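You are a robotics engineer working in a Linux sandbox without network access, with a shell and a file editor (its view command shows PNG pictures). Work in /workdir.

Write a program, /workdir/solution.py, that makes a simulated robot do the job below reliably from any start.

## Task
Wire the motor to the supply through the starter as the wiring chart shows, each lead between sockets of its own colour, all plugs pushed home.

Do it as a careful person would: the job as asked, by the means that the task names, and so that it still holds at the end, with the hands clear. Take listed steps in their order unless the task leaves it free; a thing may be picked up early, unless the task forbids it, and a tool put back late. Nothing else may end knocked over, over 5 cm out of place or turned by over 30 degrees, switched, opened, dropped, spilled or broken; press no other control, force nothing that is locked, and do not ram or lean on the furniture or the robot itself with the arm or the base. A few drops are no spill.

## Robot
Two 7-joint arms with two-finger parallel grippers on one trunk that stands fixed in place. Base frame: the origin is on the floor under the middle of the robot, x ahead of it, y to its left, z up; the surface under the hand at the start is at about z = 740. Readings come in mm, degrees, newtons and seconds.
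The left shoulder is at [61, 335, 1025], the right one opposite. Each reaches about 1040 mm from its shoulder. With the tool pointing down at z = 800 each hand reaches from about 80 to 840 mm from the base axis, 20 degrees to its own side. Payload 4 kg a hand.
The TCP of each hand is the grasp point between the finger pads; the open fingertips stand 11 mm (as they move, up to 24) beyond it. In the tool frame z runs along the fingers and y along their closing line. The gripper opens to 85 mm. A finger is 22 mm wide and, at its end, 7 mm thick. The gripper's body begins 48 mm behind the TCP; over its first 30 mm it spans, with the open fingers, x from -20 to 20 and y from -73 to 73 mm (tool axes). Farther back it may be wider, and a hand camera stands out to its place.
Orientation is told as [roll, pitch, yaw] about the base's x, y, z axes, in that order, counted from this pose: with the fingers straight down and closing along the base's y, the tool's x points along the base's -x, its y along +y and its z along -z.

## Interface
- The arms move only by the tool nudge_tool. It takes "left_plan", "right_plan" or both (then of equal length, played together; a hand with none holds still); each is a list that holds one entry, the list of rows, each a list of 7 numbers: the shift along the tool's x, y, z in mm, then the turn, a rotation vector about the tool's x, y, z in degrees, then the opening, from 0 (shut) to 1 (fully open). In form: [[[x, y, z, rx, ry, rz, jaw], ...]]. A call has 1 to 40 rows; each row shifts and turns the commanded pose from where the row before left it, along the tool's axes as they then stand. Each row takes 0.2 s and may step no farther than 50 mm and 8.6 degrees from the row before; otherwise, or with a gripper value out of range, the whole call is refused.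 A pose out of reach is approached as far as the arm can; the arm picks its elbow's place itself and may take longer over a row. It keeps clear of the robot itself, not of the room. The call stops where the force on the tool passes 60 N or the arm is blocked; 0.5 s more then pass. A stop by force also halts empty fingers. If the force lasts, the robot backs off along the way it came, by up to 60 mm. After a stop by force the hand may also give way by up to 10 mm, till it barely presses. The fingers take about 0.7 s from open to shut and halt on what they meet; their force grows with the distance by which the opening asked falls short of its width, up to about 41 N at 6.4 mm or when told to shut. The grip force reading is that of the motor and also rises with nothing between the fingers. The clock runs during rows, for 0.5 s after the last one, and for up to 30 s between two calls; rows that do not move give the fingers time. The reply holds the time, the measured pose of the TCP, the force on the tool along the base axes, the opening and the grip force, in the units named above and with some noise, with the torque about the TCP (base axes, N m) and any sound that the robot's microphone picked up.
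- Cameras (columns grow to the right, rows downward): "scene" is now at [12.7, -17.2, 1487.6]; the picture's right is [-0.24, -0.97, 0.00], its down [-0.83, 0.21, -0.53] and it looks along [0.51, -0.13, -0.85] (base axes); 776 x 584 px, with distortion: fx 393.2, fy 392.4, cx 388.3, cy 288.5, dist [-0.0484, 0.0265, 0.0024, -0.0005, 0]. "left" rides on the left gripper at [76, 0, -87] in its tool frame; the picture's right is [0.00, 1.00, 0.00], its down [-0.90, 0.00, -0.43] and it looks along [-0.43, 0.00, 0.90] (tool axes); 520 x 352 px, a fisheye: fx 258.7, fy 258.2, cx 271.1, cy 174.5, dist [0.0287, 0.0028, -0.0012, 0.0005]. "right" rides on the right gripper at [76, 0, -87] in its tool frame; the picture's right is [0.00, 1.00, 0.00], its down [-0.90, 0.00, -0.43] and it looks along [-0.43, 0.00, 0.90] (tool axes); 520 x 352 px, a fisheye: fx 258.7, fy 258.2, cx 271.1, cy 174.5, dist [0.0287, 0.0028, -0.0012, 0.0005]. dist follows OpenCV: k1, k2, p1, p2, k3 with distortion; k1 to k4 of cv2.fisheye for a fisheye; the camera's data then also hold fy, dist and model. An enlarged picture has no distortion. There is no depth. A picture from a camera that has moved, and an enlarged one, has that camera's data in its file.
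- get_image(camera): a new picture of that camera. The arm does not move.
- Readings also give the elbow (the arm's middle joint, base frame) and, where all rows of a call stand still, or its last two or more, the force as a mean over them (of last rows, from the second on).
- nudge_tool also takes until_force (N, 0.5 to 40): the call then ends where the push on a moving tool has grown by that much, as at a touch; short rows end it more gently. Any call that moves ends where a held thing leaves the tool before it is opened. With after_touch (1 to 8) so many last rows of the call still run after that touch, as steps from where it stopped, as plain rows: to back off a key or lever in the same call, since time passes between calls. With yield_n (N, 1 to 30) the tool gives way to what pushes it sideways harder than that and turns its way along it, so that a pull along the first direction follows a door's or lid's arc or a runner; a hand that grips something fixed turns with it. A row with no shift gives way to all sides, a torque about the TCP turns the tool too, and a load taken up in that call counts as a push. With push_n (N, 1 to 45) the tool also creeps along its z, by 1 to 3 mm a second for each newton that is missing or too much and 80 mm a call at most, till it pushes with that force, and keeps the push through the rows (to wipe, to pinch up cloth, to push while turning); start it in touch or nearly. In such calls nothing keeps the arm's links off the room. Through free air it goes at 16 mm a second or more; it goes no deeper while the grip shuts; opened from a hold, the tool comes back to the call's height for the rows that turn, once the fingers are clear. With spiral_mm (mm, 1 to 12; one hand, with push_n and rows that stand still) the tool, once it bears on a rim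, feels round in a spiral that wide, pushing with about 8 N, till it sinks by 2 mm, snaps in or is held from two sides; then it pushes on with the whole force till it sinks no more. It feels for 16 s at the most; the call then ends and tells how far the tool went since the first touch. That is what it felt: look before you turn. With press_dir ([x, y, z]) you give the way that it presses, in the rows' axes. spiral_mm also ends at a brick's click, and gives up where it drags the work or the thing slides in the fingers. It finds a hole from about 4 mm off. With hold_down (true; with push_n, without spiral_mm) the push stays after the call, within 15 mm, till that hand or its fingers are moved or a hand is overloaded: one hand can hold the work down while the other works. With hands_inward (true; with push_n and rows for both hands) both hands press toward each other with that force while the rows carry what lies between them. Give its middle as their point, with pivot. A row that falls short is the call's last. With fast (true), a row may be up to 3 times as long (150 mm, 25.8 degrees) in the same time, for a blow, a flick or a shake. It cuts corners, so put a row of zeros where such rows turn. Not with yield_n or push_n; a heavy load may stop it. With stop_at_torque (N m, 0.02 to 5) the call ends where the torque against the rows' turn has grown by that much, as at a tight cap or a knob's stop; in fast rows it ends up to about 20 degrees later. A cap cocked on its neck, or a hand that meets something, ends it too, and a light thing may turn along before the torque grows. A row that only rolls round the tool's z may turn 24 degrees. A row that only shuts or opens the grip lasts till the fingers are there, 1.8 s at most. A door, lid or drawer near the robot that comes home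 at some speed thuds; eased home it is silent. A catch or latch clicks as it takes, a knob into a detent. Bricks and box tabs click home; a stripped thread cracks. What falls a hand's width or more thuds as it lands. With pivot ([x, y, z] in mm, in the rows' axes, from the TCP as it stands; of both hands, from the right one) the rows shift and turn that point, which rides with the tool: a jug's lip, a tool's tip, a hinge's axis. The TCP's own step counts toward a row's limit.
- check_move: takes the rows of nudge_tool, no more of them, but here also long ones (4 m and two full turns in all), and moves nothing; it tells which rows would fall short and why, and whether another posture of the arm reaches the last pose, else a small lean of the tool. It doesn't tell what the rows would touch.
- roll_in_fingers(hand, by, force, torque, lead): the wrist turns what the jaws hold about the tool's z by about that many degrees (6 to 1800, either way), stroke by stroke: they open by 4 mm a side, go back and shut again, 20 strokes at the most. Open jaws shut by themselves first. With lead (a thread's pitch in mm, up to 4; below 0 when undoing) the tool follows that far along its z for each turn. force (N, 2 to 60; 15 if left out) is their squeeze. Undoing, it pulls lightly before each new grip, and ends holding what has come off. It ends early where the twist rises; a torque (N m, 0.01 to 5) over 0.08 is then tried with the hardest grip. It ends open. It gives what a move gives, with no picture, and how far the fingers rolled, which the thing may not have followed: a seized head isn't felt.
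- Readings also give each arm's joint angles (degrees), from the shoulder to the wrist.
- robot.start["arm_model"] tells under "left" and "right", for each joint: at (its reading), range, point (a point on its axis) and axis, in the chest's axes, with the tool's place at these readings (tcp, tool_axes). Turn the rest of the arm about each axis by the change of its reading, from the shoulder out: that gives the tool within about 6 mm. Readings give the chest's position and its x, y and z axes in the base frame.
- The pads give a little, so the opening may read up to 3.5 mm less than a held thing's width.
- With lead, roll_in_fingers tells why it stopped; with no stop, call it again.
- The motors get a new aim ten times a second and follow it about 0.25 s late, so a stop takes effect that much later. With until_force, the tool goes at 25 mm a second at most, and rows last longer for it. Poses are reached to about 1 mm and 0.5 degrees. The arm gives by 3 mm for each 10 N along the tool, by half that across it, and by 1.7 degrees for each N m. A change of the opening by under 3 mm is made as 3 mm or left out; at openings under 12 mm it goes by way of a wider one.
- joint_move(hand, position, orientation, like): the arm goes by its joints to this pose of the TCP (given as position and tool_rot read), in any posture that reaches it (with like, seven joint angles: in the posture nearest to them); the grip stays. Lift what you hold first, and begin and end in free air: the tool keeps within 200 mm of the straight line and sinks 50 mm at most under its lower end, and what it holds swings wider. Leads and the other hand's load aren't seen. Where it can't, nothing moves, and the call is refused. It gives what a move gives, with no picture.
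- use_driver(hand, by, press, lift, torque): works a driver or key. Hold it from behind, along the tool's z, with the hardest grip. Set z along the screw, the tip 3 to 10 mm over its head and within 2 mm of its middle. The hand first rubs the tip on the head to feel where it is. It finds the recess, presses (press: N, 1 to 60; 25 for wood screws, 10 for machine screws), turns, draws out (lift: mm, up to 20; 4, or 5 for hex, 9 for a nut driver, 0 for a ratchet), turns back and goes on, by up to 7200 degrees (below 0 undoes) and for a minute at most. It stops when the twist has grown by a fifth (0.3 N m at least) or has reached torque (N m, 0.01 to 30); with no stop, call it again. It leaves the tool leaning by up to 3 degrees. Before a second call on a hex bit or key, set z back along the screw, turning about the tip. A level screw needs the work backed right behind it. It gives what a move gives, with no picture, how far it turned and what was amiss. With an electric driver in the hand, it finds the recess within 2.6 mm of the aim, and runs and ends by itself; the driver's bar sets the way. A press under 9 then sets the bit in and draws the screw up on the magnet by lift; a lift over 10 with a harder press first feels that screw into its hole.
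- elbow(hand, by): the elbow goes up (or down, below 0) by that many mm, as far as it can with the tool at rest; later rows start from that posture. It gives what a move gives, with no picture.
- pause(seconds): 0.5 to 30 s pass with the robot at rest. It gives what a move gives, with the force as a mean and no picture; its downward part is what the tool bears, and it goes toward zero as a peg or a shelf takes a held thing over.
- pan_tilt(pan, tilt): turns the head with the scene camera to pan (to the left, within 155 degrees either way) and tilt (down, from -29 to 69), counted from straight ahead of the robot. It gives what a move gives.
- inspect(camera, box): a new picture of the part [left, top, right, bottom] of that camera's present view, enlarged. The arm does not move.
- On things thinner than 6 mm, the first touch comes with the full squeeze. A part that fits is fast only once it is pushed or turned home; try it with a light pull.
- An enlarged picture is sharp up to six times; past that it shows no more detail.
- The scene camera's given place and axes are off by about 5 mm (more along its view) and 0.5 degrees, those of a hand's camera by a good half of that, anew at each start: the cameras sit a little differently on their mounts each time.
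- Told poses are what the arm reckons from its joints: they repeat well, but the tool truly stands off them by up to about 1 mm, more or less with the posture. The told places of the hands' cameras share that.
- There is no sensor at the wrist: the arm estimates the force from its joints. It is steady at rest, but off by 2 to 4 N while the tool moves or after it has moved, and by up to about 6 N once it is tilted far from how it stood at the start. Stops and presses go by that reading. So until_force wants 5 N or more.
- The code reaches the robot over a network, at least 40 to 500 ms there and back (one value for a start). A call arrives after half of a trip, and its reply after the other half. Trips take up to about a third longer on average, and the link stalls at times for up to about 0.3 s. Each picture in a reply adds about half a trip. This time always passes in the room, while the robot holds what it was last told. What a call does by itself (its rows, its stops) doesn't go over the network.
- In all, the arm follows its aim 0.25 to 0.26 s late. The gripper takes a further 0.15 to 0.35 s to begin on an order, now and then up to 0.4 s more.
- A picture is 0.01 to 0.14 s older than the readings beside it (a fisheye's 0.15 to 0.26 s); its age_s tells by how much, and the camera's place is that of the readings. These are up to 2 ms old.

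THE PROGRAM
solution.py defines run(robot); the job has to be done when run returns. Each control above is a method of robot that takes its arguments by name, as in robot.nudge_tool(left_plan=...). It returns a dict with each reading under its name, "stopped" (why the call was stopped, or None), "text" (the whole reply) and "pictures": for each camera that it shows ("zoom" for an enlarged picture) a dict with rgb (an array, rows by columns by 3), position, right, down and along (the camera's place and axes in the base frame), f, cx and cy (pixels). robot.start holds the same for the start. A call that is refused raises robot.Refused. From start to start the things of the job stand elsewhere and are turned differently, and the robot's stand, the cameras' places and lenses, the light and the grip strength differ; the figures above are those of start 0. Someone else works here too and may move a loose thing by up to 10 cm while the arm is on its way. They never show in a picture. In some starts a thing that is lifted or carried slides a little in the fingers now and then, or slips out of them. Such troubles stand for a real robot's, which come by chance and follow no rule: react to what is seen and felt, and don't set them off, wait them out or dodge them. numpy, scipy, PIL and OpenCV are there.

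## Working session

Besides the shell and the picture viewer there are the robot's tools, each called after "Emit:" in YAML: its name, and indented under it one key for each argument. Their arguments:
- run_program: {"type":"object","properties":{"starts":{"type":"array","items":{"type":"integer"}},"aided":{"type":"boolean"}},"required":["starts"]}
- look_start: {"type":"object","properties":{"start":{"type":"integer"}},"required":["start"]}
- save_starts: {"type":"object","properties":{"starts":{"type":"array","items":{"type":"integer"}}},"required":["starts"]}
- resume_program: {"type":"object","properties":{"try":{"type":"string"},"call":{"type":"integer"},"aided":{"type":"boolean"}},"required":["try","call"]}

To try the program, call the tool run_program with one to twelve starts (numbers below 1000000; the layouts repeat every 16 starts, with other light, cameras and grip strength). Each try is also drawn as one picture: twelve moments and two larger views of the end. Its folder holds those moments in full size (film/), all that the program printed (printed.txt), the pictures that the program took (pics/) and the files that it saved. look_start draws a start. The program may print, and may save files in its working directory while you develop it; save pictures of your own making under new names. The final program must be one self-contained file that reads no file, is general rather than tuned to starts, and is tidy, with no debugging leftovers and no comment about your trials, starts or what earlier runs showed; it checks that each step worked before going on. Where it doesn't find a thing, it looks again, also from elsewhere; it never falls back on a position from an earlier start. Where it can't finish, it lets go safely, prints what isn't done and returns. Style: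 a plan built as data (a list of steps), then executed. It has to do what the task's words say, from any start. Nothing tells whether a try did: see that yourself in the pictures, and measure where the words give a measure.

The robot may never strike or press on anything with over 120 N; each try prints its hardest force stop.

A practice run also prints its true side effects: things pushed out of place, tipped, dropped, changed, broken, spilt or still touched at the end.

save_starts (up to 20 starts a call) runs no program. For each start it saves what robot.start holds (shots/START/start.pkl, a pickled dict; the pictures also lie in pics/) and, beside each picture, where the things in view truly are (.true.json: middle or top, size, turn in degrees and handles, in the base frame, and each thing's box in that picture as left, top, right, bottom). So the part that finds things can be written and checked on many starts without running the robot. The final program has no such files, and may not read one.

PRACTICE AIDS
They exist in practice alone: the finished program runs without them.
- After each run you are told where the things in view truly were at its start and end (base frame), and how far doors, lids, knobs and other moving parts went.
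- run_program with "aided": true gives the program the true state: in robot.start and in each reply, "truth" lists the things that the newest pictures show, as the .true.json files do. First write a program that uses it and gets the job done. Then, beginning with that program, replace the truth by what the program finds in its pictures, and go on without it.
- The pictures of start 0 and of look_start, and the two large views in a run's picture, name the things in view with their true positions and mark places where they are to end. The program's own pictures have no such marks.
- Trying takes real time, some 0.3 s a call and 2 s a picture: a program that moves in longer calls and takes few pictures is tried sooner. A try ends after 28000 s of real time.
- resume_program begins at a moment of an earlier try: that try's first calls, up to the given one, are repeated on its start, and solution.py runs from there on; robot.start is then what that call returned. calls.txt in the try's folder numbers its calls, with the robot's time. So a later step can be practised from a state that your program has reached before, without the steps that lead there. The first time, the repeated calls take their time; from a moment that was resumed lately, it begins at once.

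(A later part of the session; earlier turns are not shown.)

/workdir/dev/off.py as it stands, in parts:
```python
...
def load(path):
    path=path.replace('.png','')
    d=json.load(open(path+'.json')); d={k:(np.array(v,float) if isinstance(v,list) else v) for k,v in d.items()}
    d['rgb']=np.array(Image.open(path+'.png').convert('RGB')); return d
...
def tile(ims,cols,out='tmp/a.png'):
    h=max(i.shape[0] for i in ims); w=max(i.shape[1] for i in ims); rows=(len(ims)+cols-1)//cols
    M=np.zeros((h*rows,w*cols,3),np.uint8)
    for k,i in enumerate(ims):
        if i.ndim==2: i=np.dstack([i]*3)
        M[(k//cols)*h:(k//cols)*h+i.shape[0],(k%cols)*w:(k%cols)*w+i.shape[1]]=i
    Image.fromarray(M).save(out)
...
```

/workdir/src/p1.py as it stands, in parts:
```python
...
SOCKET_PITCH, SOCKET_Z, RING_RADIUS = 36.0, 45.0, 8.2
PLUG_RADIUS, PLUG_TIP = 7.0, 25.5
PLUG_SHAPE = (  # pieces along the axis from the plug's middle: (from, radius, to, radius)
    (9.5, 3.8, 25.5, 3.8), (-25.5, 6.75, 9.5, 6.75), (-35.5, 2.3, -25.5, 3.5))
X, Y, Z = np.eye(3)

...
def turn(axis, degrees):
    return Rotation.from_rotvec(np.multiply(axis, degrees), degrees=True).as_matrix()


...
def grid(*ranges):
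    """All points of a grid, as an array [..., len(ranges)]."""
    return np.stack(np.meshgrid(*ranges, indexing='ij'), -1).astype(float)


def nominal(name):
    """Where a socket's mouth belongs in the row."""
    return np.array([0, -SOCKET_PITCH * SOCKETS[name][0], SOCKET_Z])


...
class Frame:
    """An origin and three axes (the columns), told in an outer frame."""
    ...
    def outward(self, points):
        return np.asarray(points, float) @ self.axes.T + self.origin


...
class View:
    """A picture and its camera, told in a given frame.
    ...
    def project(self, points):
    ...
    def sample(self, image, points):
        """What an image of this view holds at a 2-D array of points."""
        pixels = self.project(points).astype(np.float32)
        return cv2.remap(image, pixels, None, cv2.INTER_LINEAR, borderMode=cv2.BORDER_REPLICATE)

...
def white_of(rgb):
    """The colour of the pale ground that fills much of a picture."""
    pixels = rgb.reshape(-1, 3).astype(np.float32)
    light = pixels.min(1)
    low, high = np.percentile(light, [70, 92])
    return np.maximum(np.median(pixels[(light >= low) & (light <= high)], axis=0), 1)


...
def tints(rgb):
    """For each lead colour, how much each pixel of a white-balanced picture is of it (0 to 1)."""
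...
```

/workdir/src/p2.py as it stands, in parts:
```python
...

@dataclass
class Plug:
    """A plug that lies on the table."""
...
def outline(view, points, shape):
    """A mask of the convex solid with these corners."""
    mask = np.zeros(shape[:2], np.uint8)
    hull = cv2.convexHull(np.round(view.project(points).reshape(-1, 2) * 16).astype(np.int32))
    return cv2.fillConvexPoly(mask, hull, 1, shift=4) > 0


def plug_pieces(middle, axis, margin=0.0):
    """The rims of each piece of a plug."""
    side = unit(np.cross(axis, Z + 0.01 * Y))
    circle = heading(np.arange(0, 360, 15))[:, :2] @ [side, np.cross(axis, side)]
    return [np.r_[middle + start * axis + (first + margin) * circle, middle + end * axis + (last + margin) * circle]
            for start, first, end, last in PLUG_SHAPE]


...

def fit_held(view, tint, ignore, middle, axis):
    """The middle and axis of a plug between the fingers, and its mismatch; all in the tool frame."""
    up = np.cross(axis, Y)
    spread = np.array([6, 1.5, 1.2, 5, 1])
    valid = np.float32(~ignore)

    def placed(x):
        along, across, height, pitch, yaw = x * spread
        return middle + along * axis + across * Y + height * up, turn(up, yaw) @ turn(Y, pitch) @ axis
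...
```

```bash
cd /workdir && cat dev/log.py dev/e1.py dev/off.py dev/build.sh dev/kin.py; cat tmp/t4.py
```

```text
import time as _time, pickle as _pickle
np.set_printoptions(precision=1, suppress=True, linewidth=250)
_log = open('log.txt', 'w'); _n = [0]
def NOTE(*what):
    print(*[round(float(w), 2) if isinstance(w, (float, np.floating)) else w for w in what], file=_log, flush=True)
def LOG(arm, *what):
    r = arm.reply
    NOTE('  t%.1f' % r['time'], arm.side[0], *[w for w in what if w is not None], arm.tool.origin, arm.attitude, 'e', arm.tool.origin - arm.aim.origin, 'F', arm.force, 'w', arm.reading('width'), arm.reading('grip_force'), 'j', arm.reading('joint angles').round().astype(int), *[l for l in r['text'].split('\n') if not l.startswith(('left_','right_','time','chest','head','left joints','right joints'))])
def SAVE(name, im):
    _n[0] += 1; cv2.imwrite('%03d_%s.jpg' % (_n[0], name), im[..., ::-1]); NOTE('saved', _n[0], name)
def SHOW(sv, scale=.6):
    im=(sv.rgb*200).clip(0,255).astype(np.uint8)
    for p in sv.plugs:
        a,b=[tuple(int(v) for v in sv.view.project(p.at(k))) for k in (30,55)]
        cv2.arrowedLine(im,a,b,(255,0,255),2,tipLength=.3)
    SAVE('map', cv2.resize(im,None,fx=scale,fy=scale,interpolation=cv2.INTER_AREA))
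    NOTE('survey', sv.near, sv.right, sv.left, '; '.join('%s %d %d %d %.2f' % (p.colour[:3], *p.middle[:2], p.yaw, p.likeness) for p in sv.plugs))
def DRAWN(rgb, image, ignore):
    im = rgb.copy(); im[ignore] = im[ignore] * .6 + 60
    cs, _ = cv2.findContours(np.uint8(image > .5), cv2.RETR_LIST, cv2.CHAIN_APPROX_NONE)
    cv2.drawContours(im, cs, -1, (255, 0, 255), 1); SAVE('held', im)
def SNAP(w, name='snap', truth=None):
    v = View(w.overview, w.bench, w.head_fix)
    r = w.robot.inspect(camera='scene', box=v.box(grid([-345, 100], [330, -930], [0, 120])))
    SAVE(name, r['pictures']['zoom']['rgb'])
def TRUTH(w, colour):
    r = w.robot.get_image(camera='scene')
    return [(w.bench.inward(t['centre']), t['yaw'] + 90, t.get('tilt')) for t in r.get('truth') or [] if t['name'] == colour + ' plug']
def run(robot):
    w=Wiring(robot); w.find_sockets(); w.calibrate('left'); w.calibrate('right')
    _pickle.dump((w.bench.origin,w.bench.axes,w.head_fix,w.overview,{s:a.fix for s,a in w.arms.items()}),open('state.pkl','wb'))
    NOTE('CALIBRATED')
    for colour,side,which,pitch,goal in (('blue','left',1,0,(0,220)),('black','right',-1,30,(-20,-850)),('yellow','left',-1,45,(0,130)),('red','right',1,45,(-20,-760))):
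        sv=w.survey(); arm=w.arms[side]
        ps=sorted([p for p in sv.plugs if p.colour==colour],key=lambda p:-p.middle[1])[:2]
        try:
            g=w.choose(grasps(sv,ps[0 if which>0 else 1],[arm],w.filled)); w.pick(g)
            _,m=w.look_at_held(arm,colour); NOTE('mismatch',m)
            p=arm.aim.origin; top=np.array([-60,p[1],430.])
            arm.move((top,(0,g.lean+pitch,0)),step=30)
            for k in range(3): NOTE('hang',pitch,[(c-arm.tool.origin,y,t) for c,y,t in TRUTH(w,colour)])
            x,y=goal
            arm.move(([x+70,y,430],(20*arm.sign,g.lean+pitch,0)),step=30)
            for k in range(3): NOTE('hang',pitch,[(c-arm.tool.origin,y_,t) for c,y_,t in TRUTH(w,colour)])
            SNAP(w)
            arm.move(([x+70,y,360],None),([x-70,y,260],(0,g.lean+pitch/2,0)),step=25); SNAP(w)
            arm.move(([x-70,y+25*which,130],(0,g.lean,0)),step=25); SNAP(w)
            pl,at=grasp_pose(np.array([x,y+40*which,7.]),0,g.lean)
            arm.move((pl+40*Z,at),(pl+2*Z,at),step=25)
            arm.grip(25); arm.move((pl+120*Z,at))
        except Trouble as e:
            NOTE('TROUBLE',e); arm.grip(25); arm.go((arm.tool.origin+100*Z,None))
    w.survey()
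import sys,glob,json,pickle,time
import numpy as np
from PIL import Image
np.set_printoptions(precision=1, suppress=True, linewidth=160)
for f in sorted(glob.glob('/workdir/src/p*.py')): exec(compile(open(f).read(),f,'exec'),globals())
def load(path):
    path=path.replace('.png','')
    d=json.load(open(path+'.json')); d={k:(np.array(v,float) if isinstance(v,list) else v) for k,v in d.items()}
    d['rgb']=np.array(Image.open(path+'.png').convert('RGB')); return d
def runs16():
    return [f'runs/{"011" if s<8 else "012"}_start{s}' for s in range(16)]
def tile(ims,cols,out='tmp/a.png'):
    h=max(i.shape[0] for i in ims); w=max(i.shape[1] for i in ims); rows=(len(ims)+cols-1)//cols
    M=np.zeros((h*rows,w*cols,3),np.uint8)
    for k,i in enumerate(ims):
        if i.ndim==2: i=np.dstack([i]*3)
        M[(k//cols)*h:(k//cols)*h+i.shape[0],(k%cols)*w:(k%cols)*w+i.shape[1]]=i
    Image.fromarray(M).save(out)
def draw(sv,scale=.5,extra=None):
    im=(sv.rgb*200).clip(0,255).astype(np.uint8)
    im[sv.hidden|~sv.table]=im[sv.hidden|~sv.table]*.6
    for p in sv.plugs:
        a,b=[tuple(int(v) for v in sv.view.project(p.at(k))) for k in (-25,45)]
        cv2.arrowedLine(im,a,b,(255,0,255),2,tipLength=.15); cv2.putText(im,'%d'%(p.likeness*100),(b[0]-14,b[1]-4),0,.7,(0,0,0),2)
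    return cv2.resize(im,None,fx=scale,fy=scale,interpolation=cv2.INTER_AREA)
#!/bin/bash
cd /workdir; cat src/p*.py dev/log.py $1 > solution.py; python3 -m py_compile solution.py
exec(open('dev/off.py').read())
D=pickle.load(open('shots/0/start.pkl','rb'))
def fk(side,q):
    m=D['arm_model'][side]; R=np.eye(3); t=np.zeros(3); pts=[]
    for a,p,ax,v in zip(m['at'],m['point'],m['axis'],q):
        p=np.array(p); pts.append(R@p+t+[0,0,1025])
        Q=turn(unit(np.array(ax)),v-a); t=t+R@(p-Q@p); R=R@Q
    return R@m['tcp']+t+[0,0,1025], R@np.array(m['tool_axes']).T, pts
def ik(side,p,att,like):
    R=tool_axes(att)
    def f(q):
        a,B,_=fk(side,q); return np.r_[a-p,3*Rotation.from_matrix(R.T@B).as_rotvec(degrees=True),0.003*(q-like)]
    return least_squares(f,np.array(like,float)).x
if __name__=='__main__':
    for side,s in SIDES.items():
      for p,att in [([430,450*s,1150],(40*s,20,0)),([480,480*s,1120],(30*s,20,0)),([480,480*s,1120],(0,20,0))]:
        for like in ([-60,30,-70,90,30,80,140],[-80,40,-90,90,40,80,140]):
            q=ik(side,p,att,like); print(side,p,att,q,fk(side,q)[2][3],fk(side,q)[0])
exec(open('dev/off.py').read())
B=pickle.load(open('tmp/benches.pkl','rb')); ims=[]; out=[]
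for s,d in enumerate(runs16()):
    P=[load(f) for f in sorted(glob.glob(d+'/pics/*.png'))[3:]]
    bench=Frame(*B[s])
    bench,fx=adjust(bench,{'scene':[sight_rings(p,bench,np.zeros(6),2000) for p in P[1:]]})
    out.append((bench.origin,bench.axes,fx['scene']))
    t=time.time(); sv=Survey([View(p,bench,fx['scene']) for p in P[1:]],[]); t=time.time()-t
    print(s,'%.1fs'%t,sv.near,sv.right,sv.left,len(sv.plugs),np.round([min(p.likeness for p in sv.plugs)],2).tolist())
    ims.append(draw(sv,.39))
pickle.dump(out,open('tmp/benches2.pkl','wb'))
tile(ims,3)
```

```bash
cd /workdir && python3 tmp/t4.py && ls runs/016_start0 runs/016_start14 && cut -c1-260 runs/016_start0/log.txt | sed -n '/CALIBRATED/,$p' | head -80
```

```text
0 1.1s -304.0 -922.0 298.0 16 [0.97]
1 1.0s -304.0 -922.0 299.0 16 [0.96]
2 1.0s -305.0 -923.0 299.0 16 [0.96]
3 1.1s -305.0 -922.0 298.0 16 [0.98]
4 1.1s -305.0 -921.0 297.0 16 [0.89]
5 1.1s -305.0 -921.0 300.0 16 [0.98]
6 1.0s -304.0 -924.0 299.0 16 [0.87]
7 1.1s -305.0 -923.0 300.0 16 [0.97]
8 1.1s -303.0 -921.0 298.0 16 [0.84]
9 1.0s -305.0 -922.0 297.0 16 [0.81]
10 1.0s -304.0 -925.0 299.0 16 [0.99]
11 1.0s -304.0 -922.0 300.0 16 [0.98]
12 1.0s -304.0 -922.0 300.0 16 [0.97]
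13 1.0s -304.0 -921.0 300.0 16 [1.0]
14 1.0s -304.0 -922.0 297.0 16 [0.95]
15 1.0s -304.0 -922.0 298.0 16 [0.93]
runs/016_start0:
001_map.jpg
002_held.jpg
003_snap.jpg
004_snap.jpg
005_snap.jpg
006_map.jpg
007_held.jpg
008_snap.jpg
009_snap.jpg
010_map.jpg
011_held.jpg
012_snap.jpg
013_snap.jpg
014_snap.jpg
015_map.jpg
016_held.jpg
017_snap.jpg
018_snap.jpg
019_snap.jpg
020_map.jpg
calls.txt
film
film.png
held002.pkl
held007.pkl
held011.pkl
held016.pkl
log.txt
pics
printed.txt
solution.py
state.pkl

runs/016_start14:
001_map.jpg
002_held.jpg
003_map.jpg
004_held.jpg
005_snap.jpg
006_snap.jpg
007_map.jpg
008_held.jpg
009_snap.jpg
010_snap.jpg
011_snap.jpg
012_map.jpg
013_held.jpg
014_snap.jpg
015_snap.jpg
016_snap.jpg
017_map.jpg
calls.txt
film
film.png
held002.pkl
held004.pkl
held008.pkl
held013.pkl
log.txt
pics
printed.txt
solution.py
state.pkl
CALIBRATED
saved 1 map
survey -304.0 -922.0 298.0 red -95 -493 12 1.00; red -106 -448 12 1.00; red -65 -371 19 1.00; red -81 -328 19 1.00; yel -52 -283 12 1.00; yel -44 -624 -10 1.00; yel -36 -578 -9 1.00; yel -62 -238 12 1.00; gre -131 -163 -14 0.99; gre 30 103 36 0.98; gre 58 66 3
  check left every row is in reach
pick left Plug(colour='blue', middle=array([-87.7, -57.2,   7. ]), yaw=np.float64(14.375875765616286), likeness=0.9999999999999998) -11.0 0.0 15 0.2
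  t64.6 l go 13 [-103.5  -60.3  113.3] [14.4 15.   0. ] e [-0.4  0.7 -1.8] F [2.1 0.2 2.2] w 25.2 0.1 j [  5  42 -53 108  61  55  76]
  seen [0.8 0.6 0. ] 0.08 1.0
  t67.3 l go 3 [-102.2  -60.4   42.8] [14.5 15.   0. ] e [ 0.1  0.1 -0.3] F [1.7 0.7 1.6] w 25.2 0.1 j [  9  48 -46 111  72  47  67]
  t68.9 l go 4 [-101.9  -60.6   26.1] [14.5 15.   0. ] e [ 0.4 -0.1  1. ] F [2.8 3.1 2.3] w 25.6 0.5 j [  9  51 -45 112  75  47  64]
  t70.2 l grip [-102.   -60.9   26.5] [14.5 15.   0. ] e [ 0.3 -0.4  1.4] F [2.9 2.5 2.2] w 13.6 40.9 j [  9  50 -45 111  75  47  64]
  t71.6 l go 3 [-102.3  -60.7   75.5] [14.5 15.   0. ] e [-0.  -0.2  0.4] F [ 1.8  0.2 -0.9] w 13.6 40.9 j [  6  45 -49 110  66  50  71]
held [-1.9 -0.2  0.3 -0.   0.1]
saved 2 held
mismatch 0.04
  t76.2 l go 12 [-59.4 -60.2 431.2] [ 0. 15.  0.] e [0.6 0.5 1.2] F [ 3.2  1.  -0.5] w 13.6 41.3 j [ -3  30 -70  63  42  96 124]
hang 0 [(array([ 14.9,  -0. , -20.2]), 0.0, 90), (array([ -27.1,  -26. , -353.2]), 195.0, 12)]
hang 0 [(array([ 14.9,  -0. , -20.2]), 0.0, 90), (array([ -83.1,  -12. , -355.2]), 191.0, 2)]
hang 0 [(array([ 14.9,  -0. , -20.2]), 0.0, 90), (array([ -97.1,   15. , -353.2]), 186.0, 4)]
  t80.4 l go 11 [ 69.1 221.7 429.5] [20. 15.  0.] e [-0.9  1.7 -0.5] F [ 3.5 -1.   0. ] w 13.6 40.7 j [-26  38 -66  48  46  98 142]
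hang 0 [(array([ 13.4,   5.1, -19.5]), 20.0, 90), (array([ -67.6,   -9.9, -357.5]), 207.0, 3)]
hang 0 [(array([ 13.4,   5.1, -19.5]), 20.0, 90), (array([ -35.6,  -54.9, -354.5]), 214.0, 10)]
hang 0 [(array([ 13.4,   5.1, -19.5]), 20.0, 90), (array([ -91.6,  -17.9, -354.5]), 206.0, 3)]
saved 3 snap
  t84.7 l go 10 [-71.3 220.2 260.4] [ 0. 15.  0.] e [-1.3  0.2  0.4] F [4.2 0.2 0.9] w 13.6 40.3 j [-62  34 -84 104  43  62 145]
saved 4 snap
  t87.2 l go 6 [-71.7 244.8 130.5] [ 0. 15.  0.] e [-1.7 -0.2  0.5] F [ 2.1 -0.8 -1.3] w 13.6 41.2 j [-55  41 -67 117  61  44 134]
saved 5 snap
  t89.7 l go 6 [ -6.9 260.8  27.2] [ 0. 15.  0.] e [-2.   0.8  0.1] F [2.5 1.7 1.9] w 13.6 40.8 j [-44  55 -53 109  76  39 127]
  t91.1 l grip [ -6.8 260.9  27.5] [ 0. 15.  0.] e [-1.9  0.9  0.4] F [2.6 1.8 1.8] w 25.2 0.2 j [-44  55 -53 109  76  39 127]
  t92.4 l go 3 [ -6.7 261.2 146.2] [ 0. 15.  0.] e [-1.8  1.2  1.1] F [2.2 1.1 0.9] w 25.2 0.0 j [-51  46 -67 103  58  52 141]
  t94.7 l rest [-84.7 328.9 380.3] [20. 20.  0.] e [0. 0. 0.] F [ 2.7 -0.  -0.9] w 25.2 0.1 j [-81  28 -96  91  40  75 145]
saved 6 map
survey -304.0 -922.0 298.0 red -95 -493 12 1.00; red -106 -448 12 1.00; red -65 -371 19 1.00; red -81 -328 19 1.00; yel -52 -283 12 1.00; yel -44 -624 -10 1.00; yel -36 -578 -9 1.00; yel -62 -238 12 1.00; gre -132 -161 -21 0.99; gre 30 103 36 0.98; gre 58 66 3
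  check right every row is in reach
pick right Plug(colour='black', middle=array([-177.9, -665.4,    7. ]), yaw=np.float64(-10.413039099335151), likeness=0.9983044440159573) -11.0 0.0 5 1.8
  t99.6 r go 8 [-190.7 -662.3  113.7] [-10.4   5.    0. ] e [-0.5  0.8 -0.2] F [-0.7 -1.4 -1.5] w 24.8 0.0 j [-80  47 -76 121  59  56 142]
  seen [ 2.5 -1.1  0. ] -0.3 1.0
  t102.5 r go 3 [-187.5 -664.6   42.1] [-10.7   5.    0. ] e [ 0.2 -0.5  0.2] F [-1.6 -1.3 -0.4] w 24.8 0.0 j [-74  54 -65 124  73  49 131]
  t104.1 r go 4 [-187.6 -664.3   24.7] [-10.7   5.    0. ] e [ 0.1 -0.2  0.8] F [-0.7 -1.4  1.1] w 24.8 0.1 j [-72  56 -63 125  76  48 129]
  t105.7 r grip [-187.6 -664.1   25.1] [-10.7   5.    0. ] e [0.1 0.  1.2] F [-2.8 -0.7  3.6] w 13.6 40.8 j [-72  55 -63 125  76  48 129]
  t107.0 r go 3 [-187.1 -664.6   74.6] [-10.7   5.    0. ] e [ 0.6 -0.5  0.7] F [-1.3 -0.7 -1.8] w 13.6 40.7 j [-76  50 -70 123  66  52 136]
held [-2.8 -0.1 -0.4 -3.1  0.2]
saved 7 held
mismatch 0.05
  t111.8 r go 13 [ -60.6 -664.5  430.6] [ 0. 35.  0.] e [-0.6 -0.2  0.6] F [-2.4 -1.5 -1.9] w 13.6 41.1 j [ -93   40 -111   91   46   69  165]
hang 30 [(array([ -44.9,    0.3, -374.6]), 175.0, 3), (array([ 19.1,   0.3, -10.6]), 0.0, 120)]
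hang 30 [(array([ -57.9,   36.3, -371.6]), 172.0, 7), (array([ 19.1,   0.3, -10.6]), 0.0, 120)]
hang 30 [(array([ -42.9,  -19.7, -374.6]), 176.0, 5), (array([ 19.1,  -0.7, -10.6]), 0.0, 120)]
  t115.5 r go 8 [  49.7 -850.8  430.3] [-20.  35.   0.] e [-0.3 -0.8  0.3] F [-0.4 -0.6 -2.9] w 13.6 41.2 j [-70  46 -85  59  56  74 166]
hang 30 [(array([ -59.2,   55.6, -370.3]), 154.0, 7), (array([ 16.8,  -6.4, -10.3]), -19.0, 120)]
hang 30 [(array([ -53.2,   28.6, -374.3]), 155.0, 2), (array([ 16.8,  -6.4, -10.3]), -19.0, 120)]
hang 30 [(array([ -22.2,  -14.4, -374.3]), 155.0, 10), (array([ 16.8,  -6.4, -10.3]), -19.0, 120)]
saved 8 snap
  t119.9 r go 10 [ -90.6 -850.   260.8] [ 0. 20.  0.] e [-0.6 -0.   0.8] F [-1.1  0.3 -1.1] w 13.6 40.9 j [ -85   71 -111   83   74   92  175]
saved 9 snap
  t122.1 r go 6 [ -90.8 -868.2  165.9] [0. 5. 0.] e [-0.8  6.8 35.9] F [-0.4 -0.9 -0.8] w 13.6 40.7 j [ -75   87 -119   80   93  110  175] right hand out of reach, approached as far as the arm can: row 5 (row 5: joint 7 at its end (1 is at the shoulder); short
TROUBLE the right hand did not arrive (out of reach)
  t123.4 r grip [ -90.7 -868.2  166.3] [0. 5. 0.] e [ 0.1 -0.   0.4] F [-0.5 -0.9 -0.6] w 24.8 0.1 j [ -75   87 -119   80   93  110  175] heard: thud
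  t124.6 r go 3 [ -91.2 -866.6  177.5] [0. 5. 0.] e [ -0.5   1.6 -88.8] F [-0.8 -1.5 -0.2] w 24.8 0.1 j [ -72   89 -126   78   98  118  175] right hand out of reach, approached as far as the arm can: row 1 (row 1: joint 6, 7 at its end (1 is at the shoulder); 
  t128.5 r rest [ -84.7 -631.4  380.1] [-20.  20.   0.] e [0. 0. 0.] F [-0.9 -0.8 -0.6] w 24.8 0.0 j [-81  28 -95  91  40  75 145]
saved 10 map
survey -304.0 -922.0 298.0 red -95 -493 12 1.00; red -106 -448 12 1.00; red -65 -371 19 1.00; red -81 -328 19 1.00; yel -52 -283 12 1.00; yel -44 -624 -10 1.00; yel -36 -578 -9 1.00; yel -62 -238 12 1.00; gre -132 -161 -21 0.99; gre 30 103 36 0.99; gre 57 66 3
  check left every row is in reach
pick left Plug(colour='yellow', middle=array([ -52.5, -283.3,    7. ]), yaw=np.float64(12.813682229311866), likeness=0.9999999999999998) -11.0 0.0 15 0.2
  t135.4 l go 18 [ -66.7 -286.4  113.2] [12.8 15.   0. ] e [ 1.3  0.4 -1.9] F [2.1 0.9 0.4] w 25.2 0.1 j [ 32  60 -51  65  60  75  83]
  seen [0.4 0.4 0. ] 0.03 1.0
  t138.3 l go 3 [ -67.5 -286.9   43.2] [12.8 15.   0. ] e [ 0.  -0.5  0.1] F [ 1.2 -0.2 -0.2] w 25.2 0.1 j [ 33  64 -47  69  63  67  79]
  t139.9 l go 4 [ -67.1 -287.4   25.9] [12.8 15.   0. ] e [ 0.4 -1.   0.8] F [2.1 1.5 2.9] w 25.2 0.4 j [ 33  66 -48  70  65  66  78]
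  t141.3 l grip [ -67.  -287.1   26.2] [12.8 15.   0. ] e [ 0.5 -0.7  1.1] F [2.8 0.9 3.6] w 13.6 40.7 j [ 32  66 -48  70  65  66  78]
  t142.7 l go 3 [ -67.5 -286.2   75.8] [12.8 15.   0. ] e [0.  0.2 0.7] F [ 3.7  1.3 -0.1] w 13.6 40.8 j [ 32  62 -49  68  62  70  81]
held [-1.9 -0.   0.3 -0.8  0. ]
saved 11 held
mismatch 0.04
  t147.3 l go 12 [ -59.6 -285.7  430.2] [ 0. 60.  0.] e [0.4 0.7 0.2] F [7.1 3.2 0. ] w 13.6 40.8 j [ 45  33 -43  76  83  82  82]
hang 45 [(array([ -31.9,    4.5, -379.2]), 176.0, 2), (array([24.1,  0.5, -2.2]), 0.0, 135)]
hang 45 [(array([  -1.9,   42.5, -375.2]), 171.0, 11), (array([24.1,  0.5, -3.2]), 0.0, 135)]
hang 45 [(array([ -68.9,  -36.5, -374.2]), 180.0, 9), (array([24.1,  0.5, -3.2]), 0.0, 135)]
  t152.5 l go 15 [ 69.8 131.1 429.1] [20. 60.  0.] e [-0.2  1.1 -0.9] F [4.2 2.3 0.2] w 13.6 40.7 j [ -3  10 -31 103  74  45  89]
hang 45 [(array([ -40.3,  -44.3, -377.1]), 198.0, 5), (array([22.7,  8.7, -3.1]), 20.0, 135)]
hang 45 [(array([ -24.3,   32.7, -377.1]), 192.0, 10), (array([22.7,  8.7, -3.1]), 20.0, 135)]
```

View /workdir/tmp/a.png

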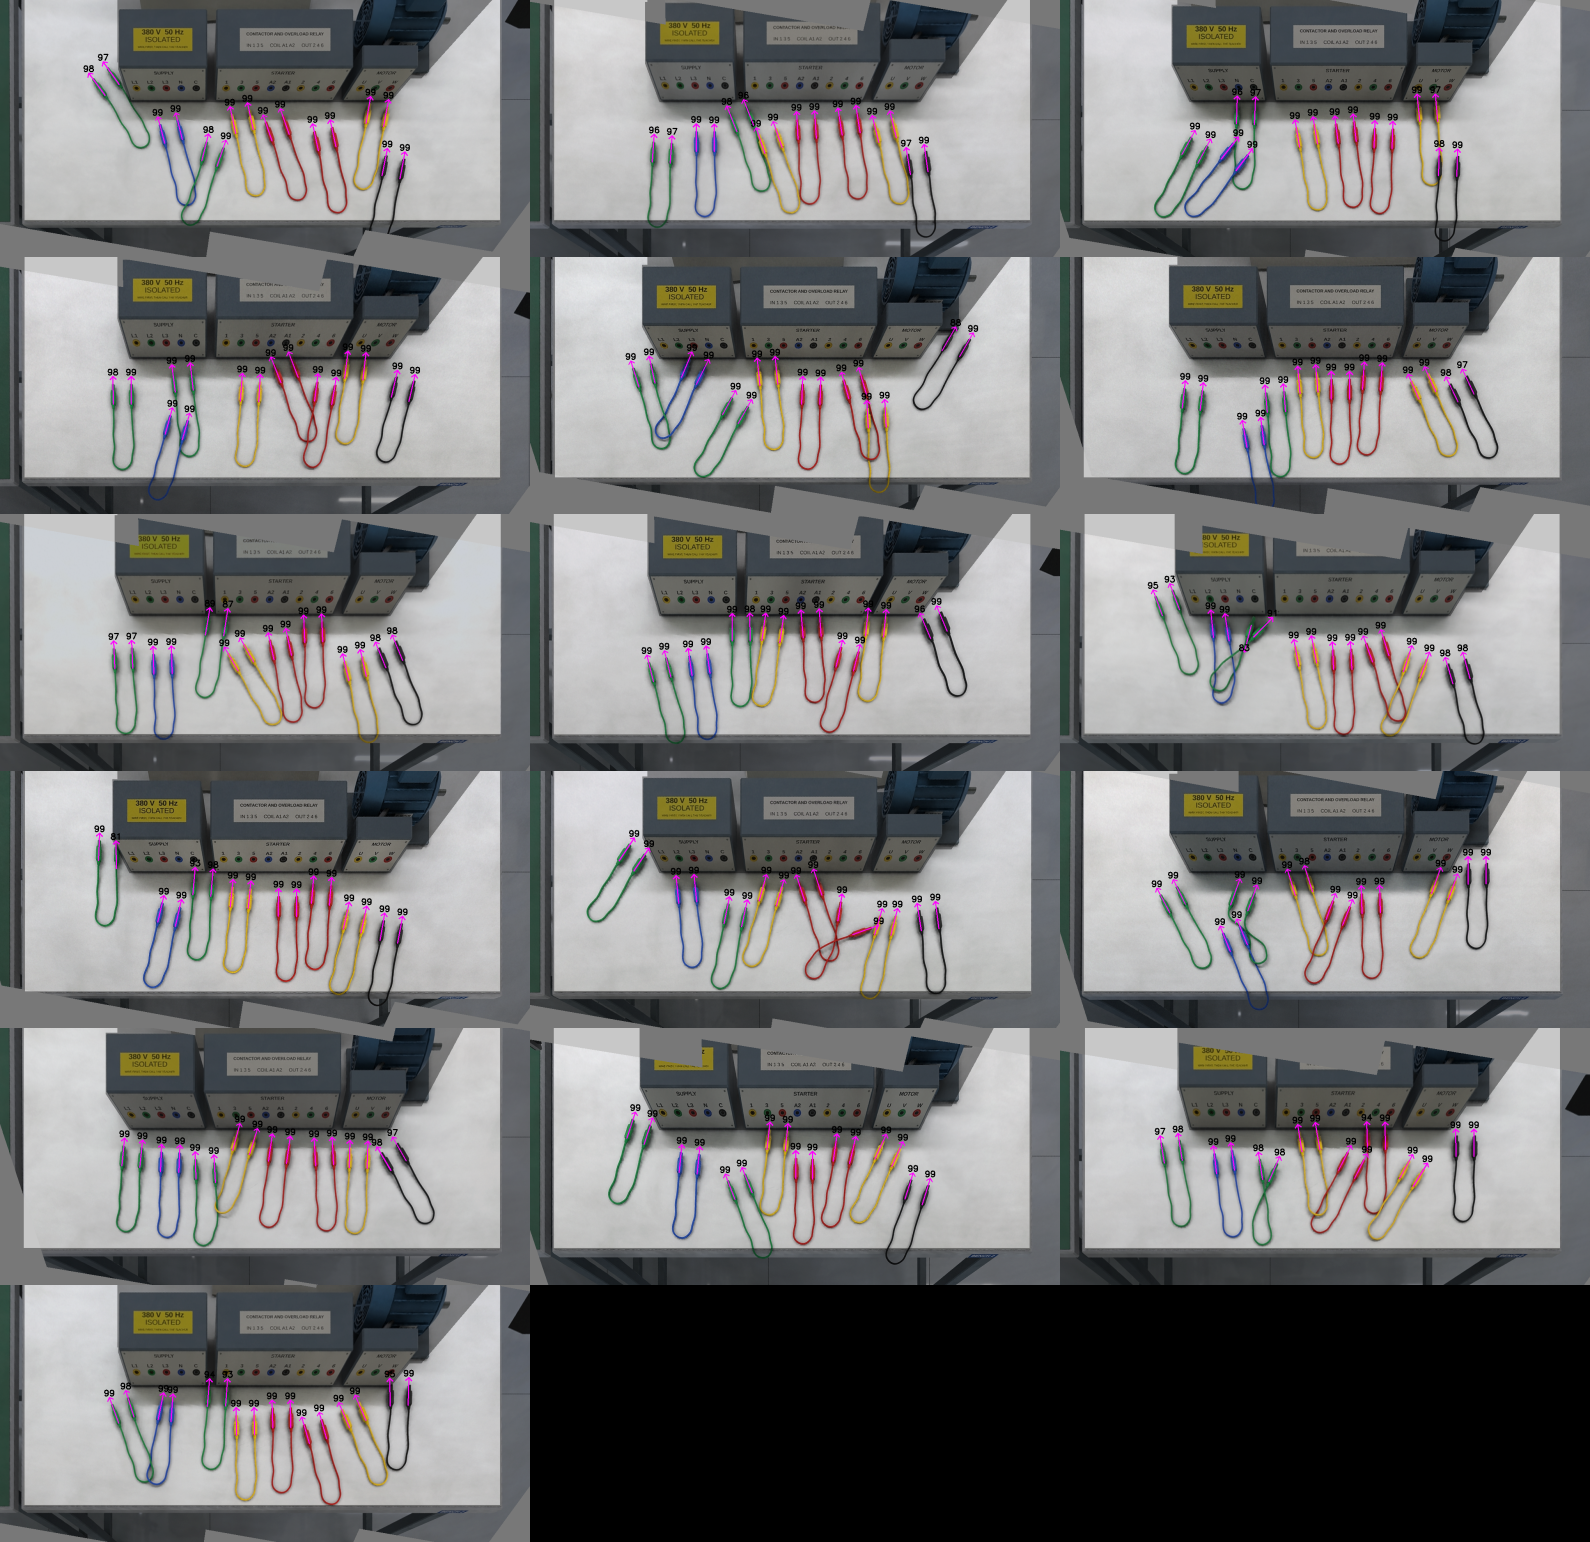

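```bash
cd /workdir && cat > tmp/t5.py <<'EOF'
exec(open('dev/off.py').read())
ims=[]
for f in sorted(glob.glob('runs/016_start*/held*.pkl'))[:8]:
    picture,to,ta,bo,ba,fix,held,colour=pickle.load(open(f,'rb'))
    bench=Frame(bo,ba)
    view=View(picture,Frame(bench.outward(to),ba@ta),fix)
    m,a=held
    # rectified: along axis x across
    pts=m+np.arange(40,-60,-.2)[:,None,None]*a+np.arange(-16,16,.2)[None,:,None]*Y
    im=view.sample(view.rgb,pts).copy()
    for s in (25.5,9.5,0,-22,-25.5,-35.5): im[int((40-s)/.2),:12]=(255,0,255)
    ims.append(im); print(f,picture['rgb'].shape,picture['f'],m,a,view.position)
tile(ims,8)
EOF
python3 tmp/t5.py
```

```text
runs/016_start0/held002.pkl (520, 520, 3) 843.4 [-10.1   0.   22.9] [-1.   0.   0.3] [ 77.4   1.9 -90.4]
runs/016_start0/held007.pkl (520, 520, 3) 814.5 [-10.8  -0.   19.1] [-1.   0.   0.1] [ 78.9  -0.4 -90.6]
runs/016_start0/held011.pkl (520, 520, 3) 836.8 [-9.9  0.  22.6] [-1.   0.   0.3] [ 77.1   2.5 -90.2]
runs/016_start0/held016.pkl (520, 520, 3) 833.5 [-10.7  -0.   22.6] [-1.   0.   0.3] [ 78.9  -0.6 -90.7]
runs/016_start14/held002.pkl (520, 520, 3) 838.1 [-9.9  0.  23. ] [-1.   0.   0.3] [ 75.4   3.2 -88.9]
runs/016_start14/held004.pkl (520, 520, 3) 837.4 [-10.7   0.   22.6] [-1.   0.   0.3] [ 78.    0.4 -86.7]
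runs/016_start14/held008.pkl (520, 520, 3) 842.8 [-8.8 -0.  25.9] [-0.9  0.   0.4] [ 75.3   3.3 -89.2]
runs/016_start14/held013.pkl (520, 520, 3) 831.6 [-10.6   0.   22.8] [-1.   0.   0.3] [ 78.3   0.5 -86.8]
```

View /workdir/tmp/a.png

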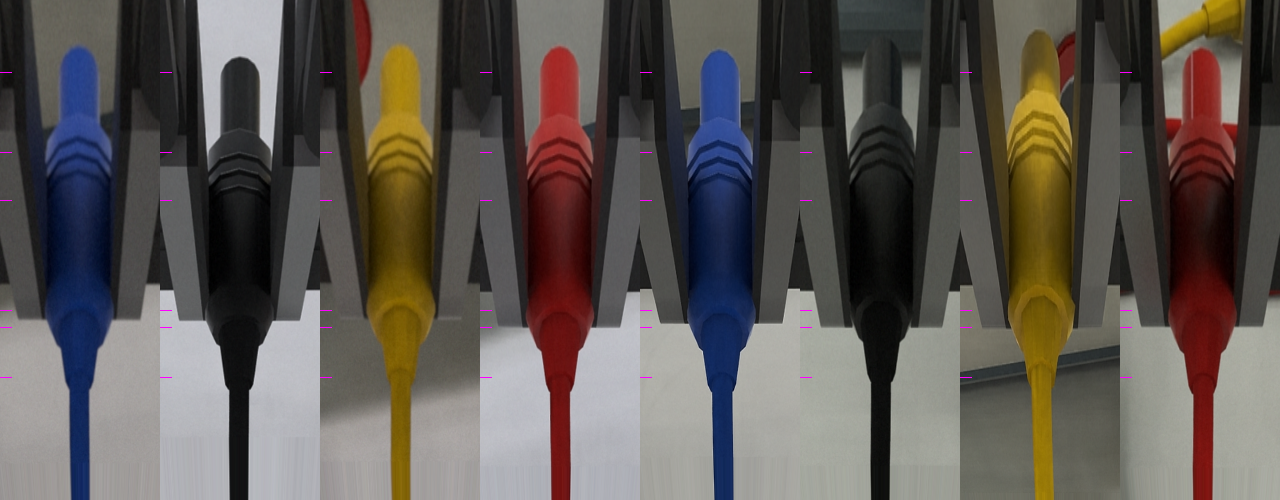

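```bash
cd /workdir && python3 - <<'EOF'
import re
p=open('src/p1.py').read()
p=p.replace('''PLUG_RADIUS, PLUG_TIP = 7.0, 25.5
PLUG_SHAPE = (  # pieces along the axis from the plug's middle: (from, radius, to, radius)
    (9.5, 3.8, 25.5, 3.8), (-25.5, 6.75, 9.5, 6.75), (-35.5, 2.3, -25.5, 3.5))
''','''PLUG_RADIUS, PLUG_TIP, PLUG_HOME = 7.0, 25.5, 12.5
PLUG_SHAPE = (  # shroud, body and strain relief as rims: (along the axis from the middle, radius)
    ((9.5, 3.8), (24.8, 3.8), (25.5, 3.2)),
    ((-25.5, 4.6), (-22, 6.6), (8, 6.6), (9.5, 5.6)),
    ((-35.5, 2.6), (-25.5, 3.7)))
''')
p=p.replace('''@dataclass
class Frame:''','''def seat(name):
    """Where the middle of a plug is that is pushed home in a socket."""
    return nominal(name) + (PLUG_HOME - PLUG_TIP) * X


@dataclass
class Frame:''')
open('src/p1.py','w').write(p)
p=open('src/p2.py').read()
p=p.replace('''    return [np.r_[middle + start * axis + (first + margin) * circle, middle + end * axis + (last + margin) * circle]
            for start, first, end, last in PLUG_SHAPE]
''','''    return [np.concatenate([middle + along * axis + (radius + margin) * circle for along, radius in rims])
            for rims in PLUG_SHAPE]
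''')
i=p.index('def fit_held')
p=p[:i]+'''def fit_plug(view, tint, ignore, middle, axis, spread):
    """The middle and axis of a plug near the given ones, and the share of it that is not of its colour.

    spread tells how far it may be off: along, across and up in mm, pitch and yaw in degrees.
    """
    up = np.cross(axis, Y)
    valid = np.float32(~ignore)
    gain = valid * (1 - 2 * tint)

    def placed(x):
        along, across, height, pitch, yaw = x * spread
        return middle + along * axis + across * Y + height * up, turn(up, yaw) @ turn(Y, pitch) @ axis

    def drawn(x):
        image = np.zeros(tint.shape, np.uint8)
        for piece in plug_pieces(*placed(x)):
            hull = cv2.convexHull(np.round(view.project(piece) * 16).astype(np.int32))
            cv2.fillConvexPoly(image, hull, 255, cv2.LINE_AA, shift=4)
        return np.float32(image) / 255

    def misfit(x):
        return float((drawn(x) * gain).sum()) + 12 * np.log1p(x ** 2).sum()

    starts = grid([-1.5, -0.7, 0, 0.7, 1.5], [0], [0], [-4, -2, -1, 0, 1, 2, 4], [0]).reshape(-1, 5)
    x = min(starts, key=misfit)
    for size in (0.5, 0.2):
        x = minimize(misfit, x, method='Nelder-Mead', options={
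            'initial_simplex': np.r_[[x], x + size * np.eye(5)], 'xatol': 0.01, 'fatol': 0.5, 'maxfev': 400}).x
    image = drawn(x) * valid
    NOTE('  fit', x * spread) #dev
    DRAWN(view.rgb, image, ignore) #dev
    return *placed(x), float((image * (1 - tint)).sum() / max(image.sum(), 1))
'''
open('src/p2.py','w').write(p)
EOF
cat > tmp/t6.py <<'EOF'
exec(open('dev/off.py').read())
ims=[]
NOTE=print
def DRAWN(rgb,image,ignore):
    im = rgb.copy(); im[ignore] = im[ignore] * .6 + 60
    cs, _ = cv2.findContours(np.uint8(image > .5), cv2.RETR_LIST, cv2.CHAIN_APPROX_NONE)
    cv2.drawContours(im, cs, -1, (255, 0, 255), 1); ims.append(im[40:480,170:350])
for f in sorted(glob.glob('runs/016_start*/held*.pkl'))[:8]:
    picture,to,ta,bo,ba,fix,held,colour=pickle.load(open(f,'rb'))
    bench=Frame(bo,ba)
    view=View(picture,Frame(bench.outward(to),ba@ta),fix)
    tint = tints(view.rgb / white_of(view.rgb))[colour]
    ignore = np.zeros(tint.shape, bool)
    if colour=='black':
      for sign in (-1, 1):
        ignore |= outline(view, grid([-11, 11], [6.3 * sign, 45 * sign], [-50, 23]), tint.shape)
    t=time.time(); m,a,mm=fit_plug(view,tint,ignore,*held,np.array([5,1.5,1.2,5,1])); print(round(mm,3),'tip',(m+25.5*a)-(held[0]+25.5*held[1]),round(time.time()-t,1))
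tile(ims,8)
EOF
python3 tmp/t6.py
```

```text
  fit [-1.5 -0.3  0.3 -0.5 -0. ]
0.038 tip [ 1.3 -0.3 -0.9] 0.1
  fit [-1.3 -0.1 -0.7 -2.2  0.2]
0.018 tip [ 1.3 -0.  -0.4] 0.1
  fit [-1.6 -0.   0.6 -0.6 -0.1]
0.024 tip [ 1.3 -0.1 -1.3] 0.1
  fit [-1.1 -0.2 -0.4 -1.9 -0.1]
0.026 tip [ 1.  -0.2 -0.7] 0.1
  fit [-1.7  0.  -0.2 -1.5 -0.3]
0.034 tip [ 1.6 -0.1 -0.9] 0.1
  fit [ -34.2    0.6   27.3 -101.    -3.2]
0.129 tip [ 48.9   0.8 -67.2] 0.1
  fit [-1.2  0.   0.3 -0.8 -0.1]
0.03 tip [ 0.8  0.  -1.1] 0.1
  fit [-1.5  0.4 -0.4 -1.6 -0. ]
0.059 tip [ 1.4  0.4 -0.7] 0.1
```

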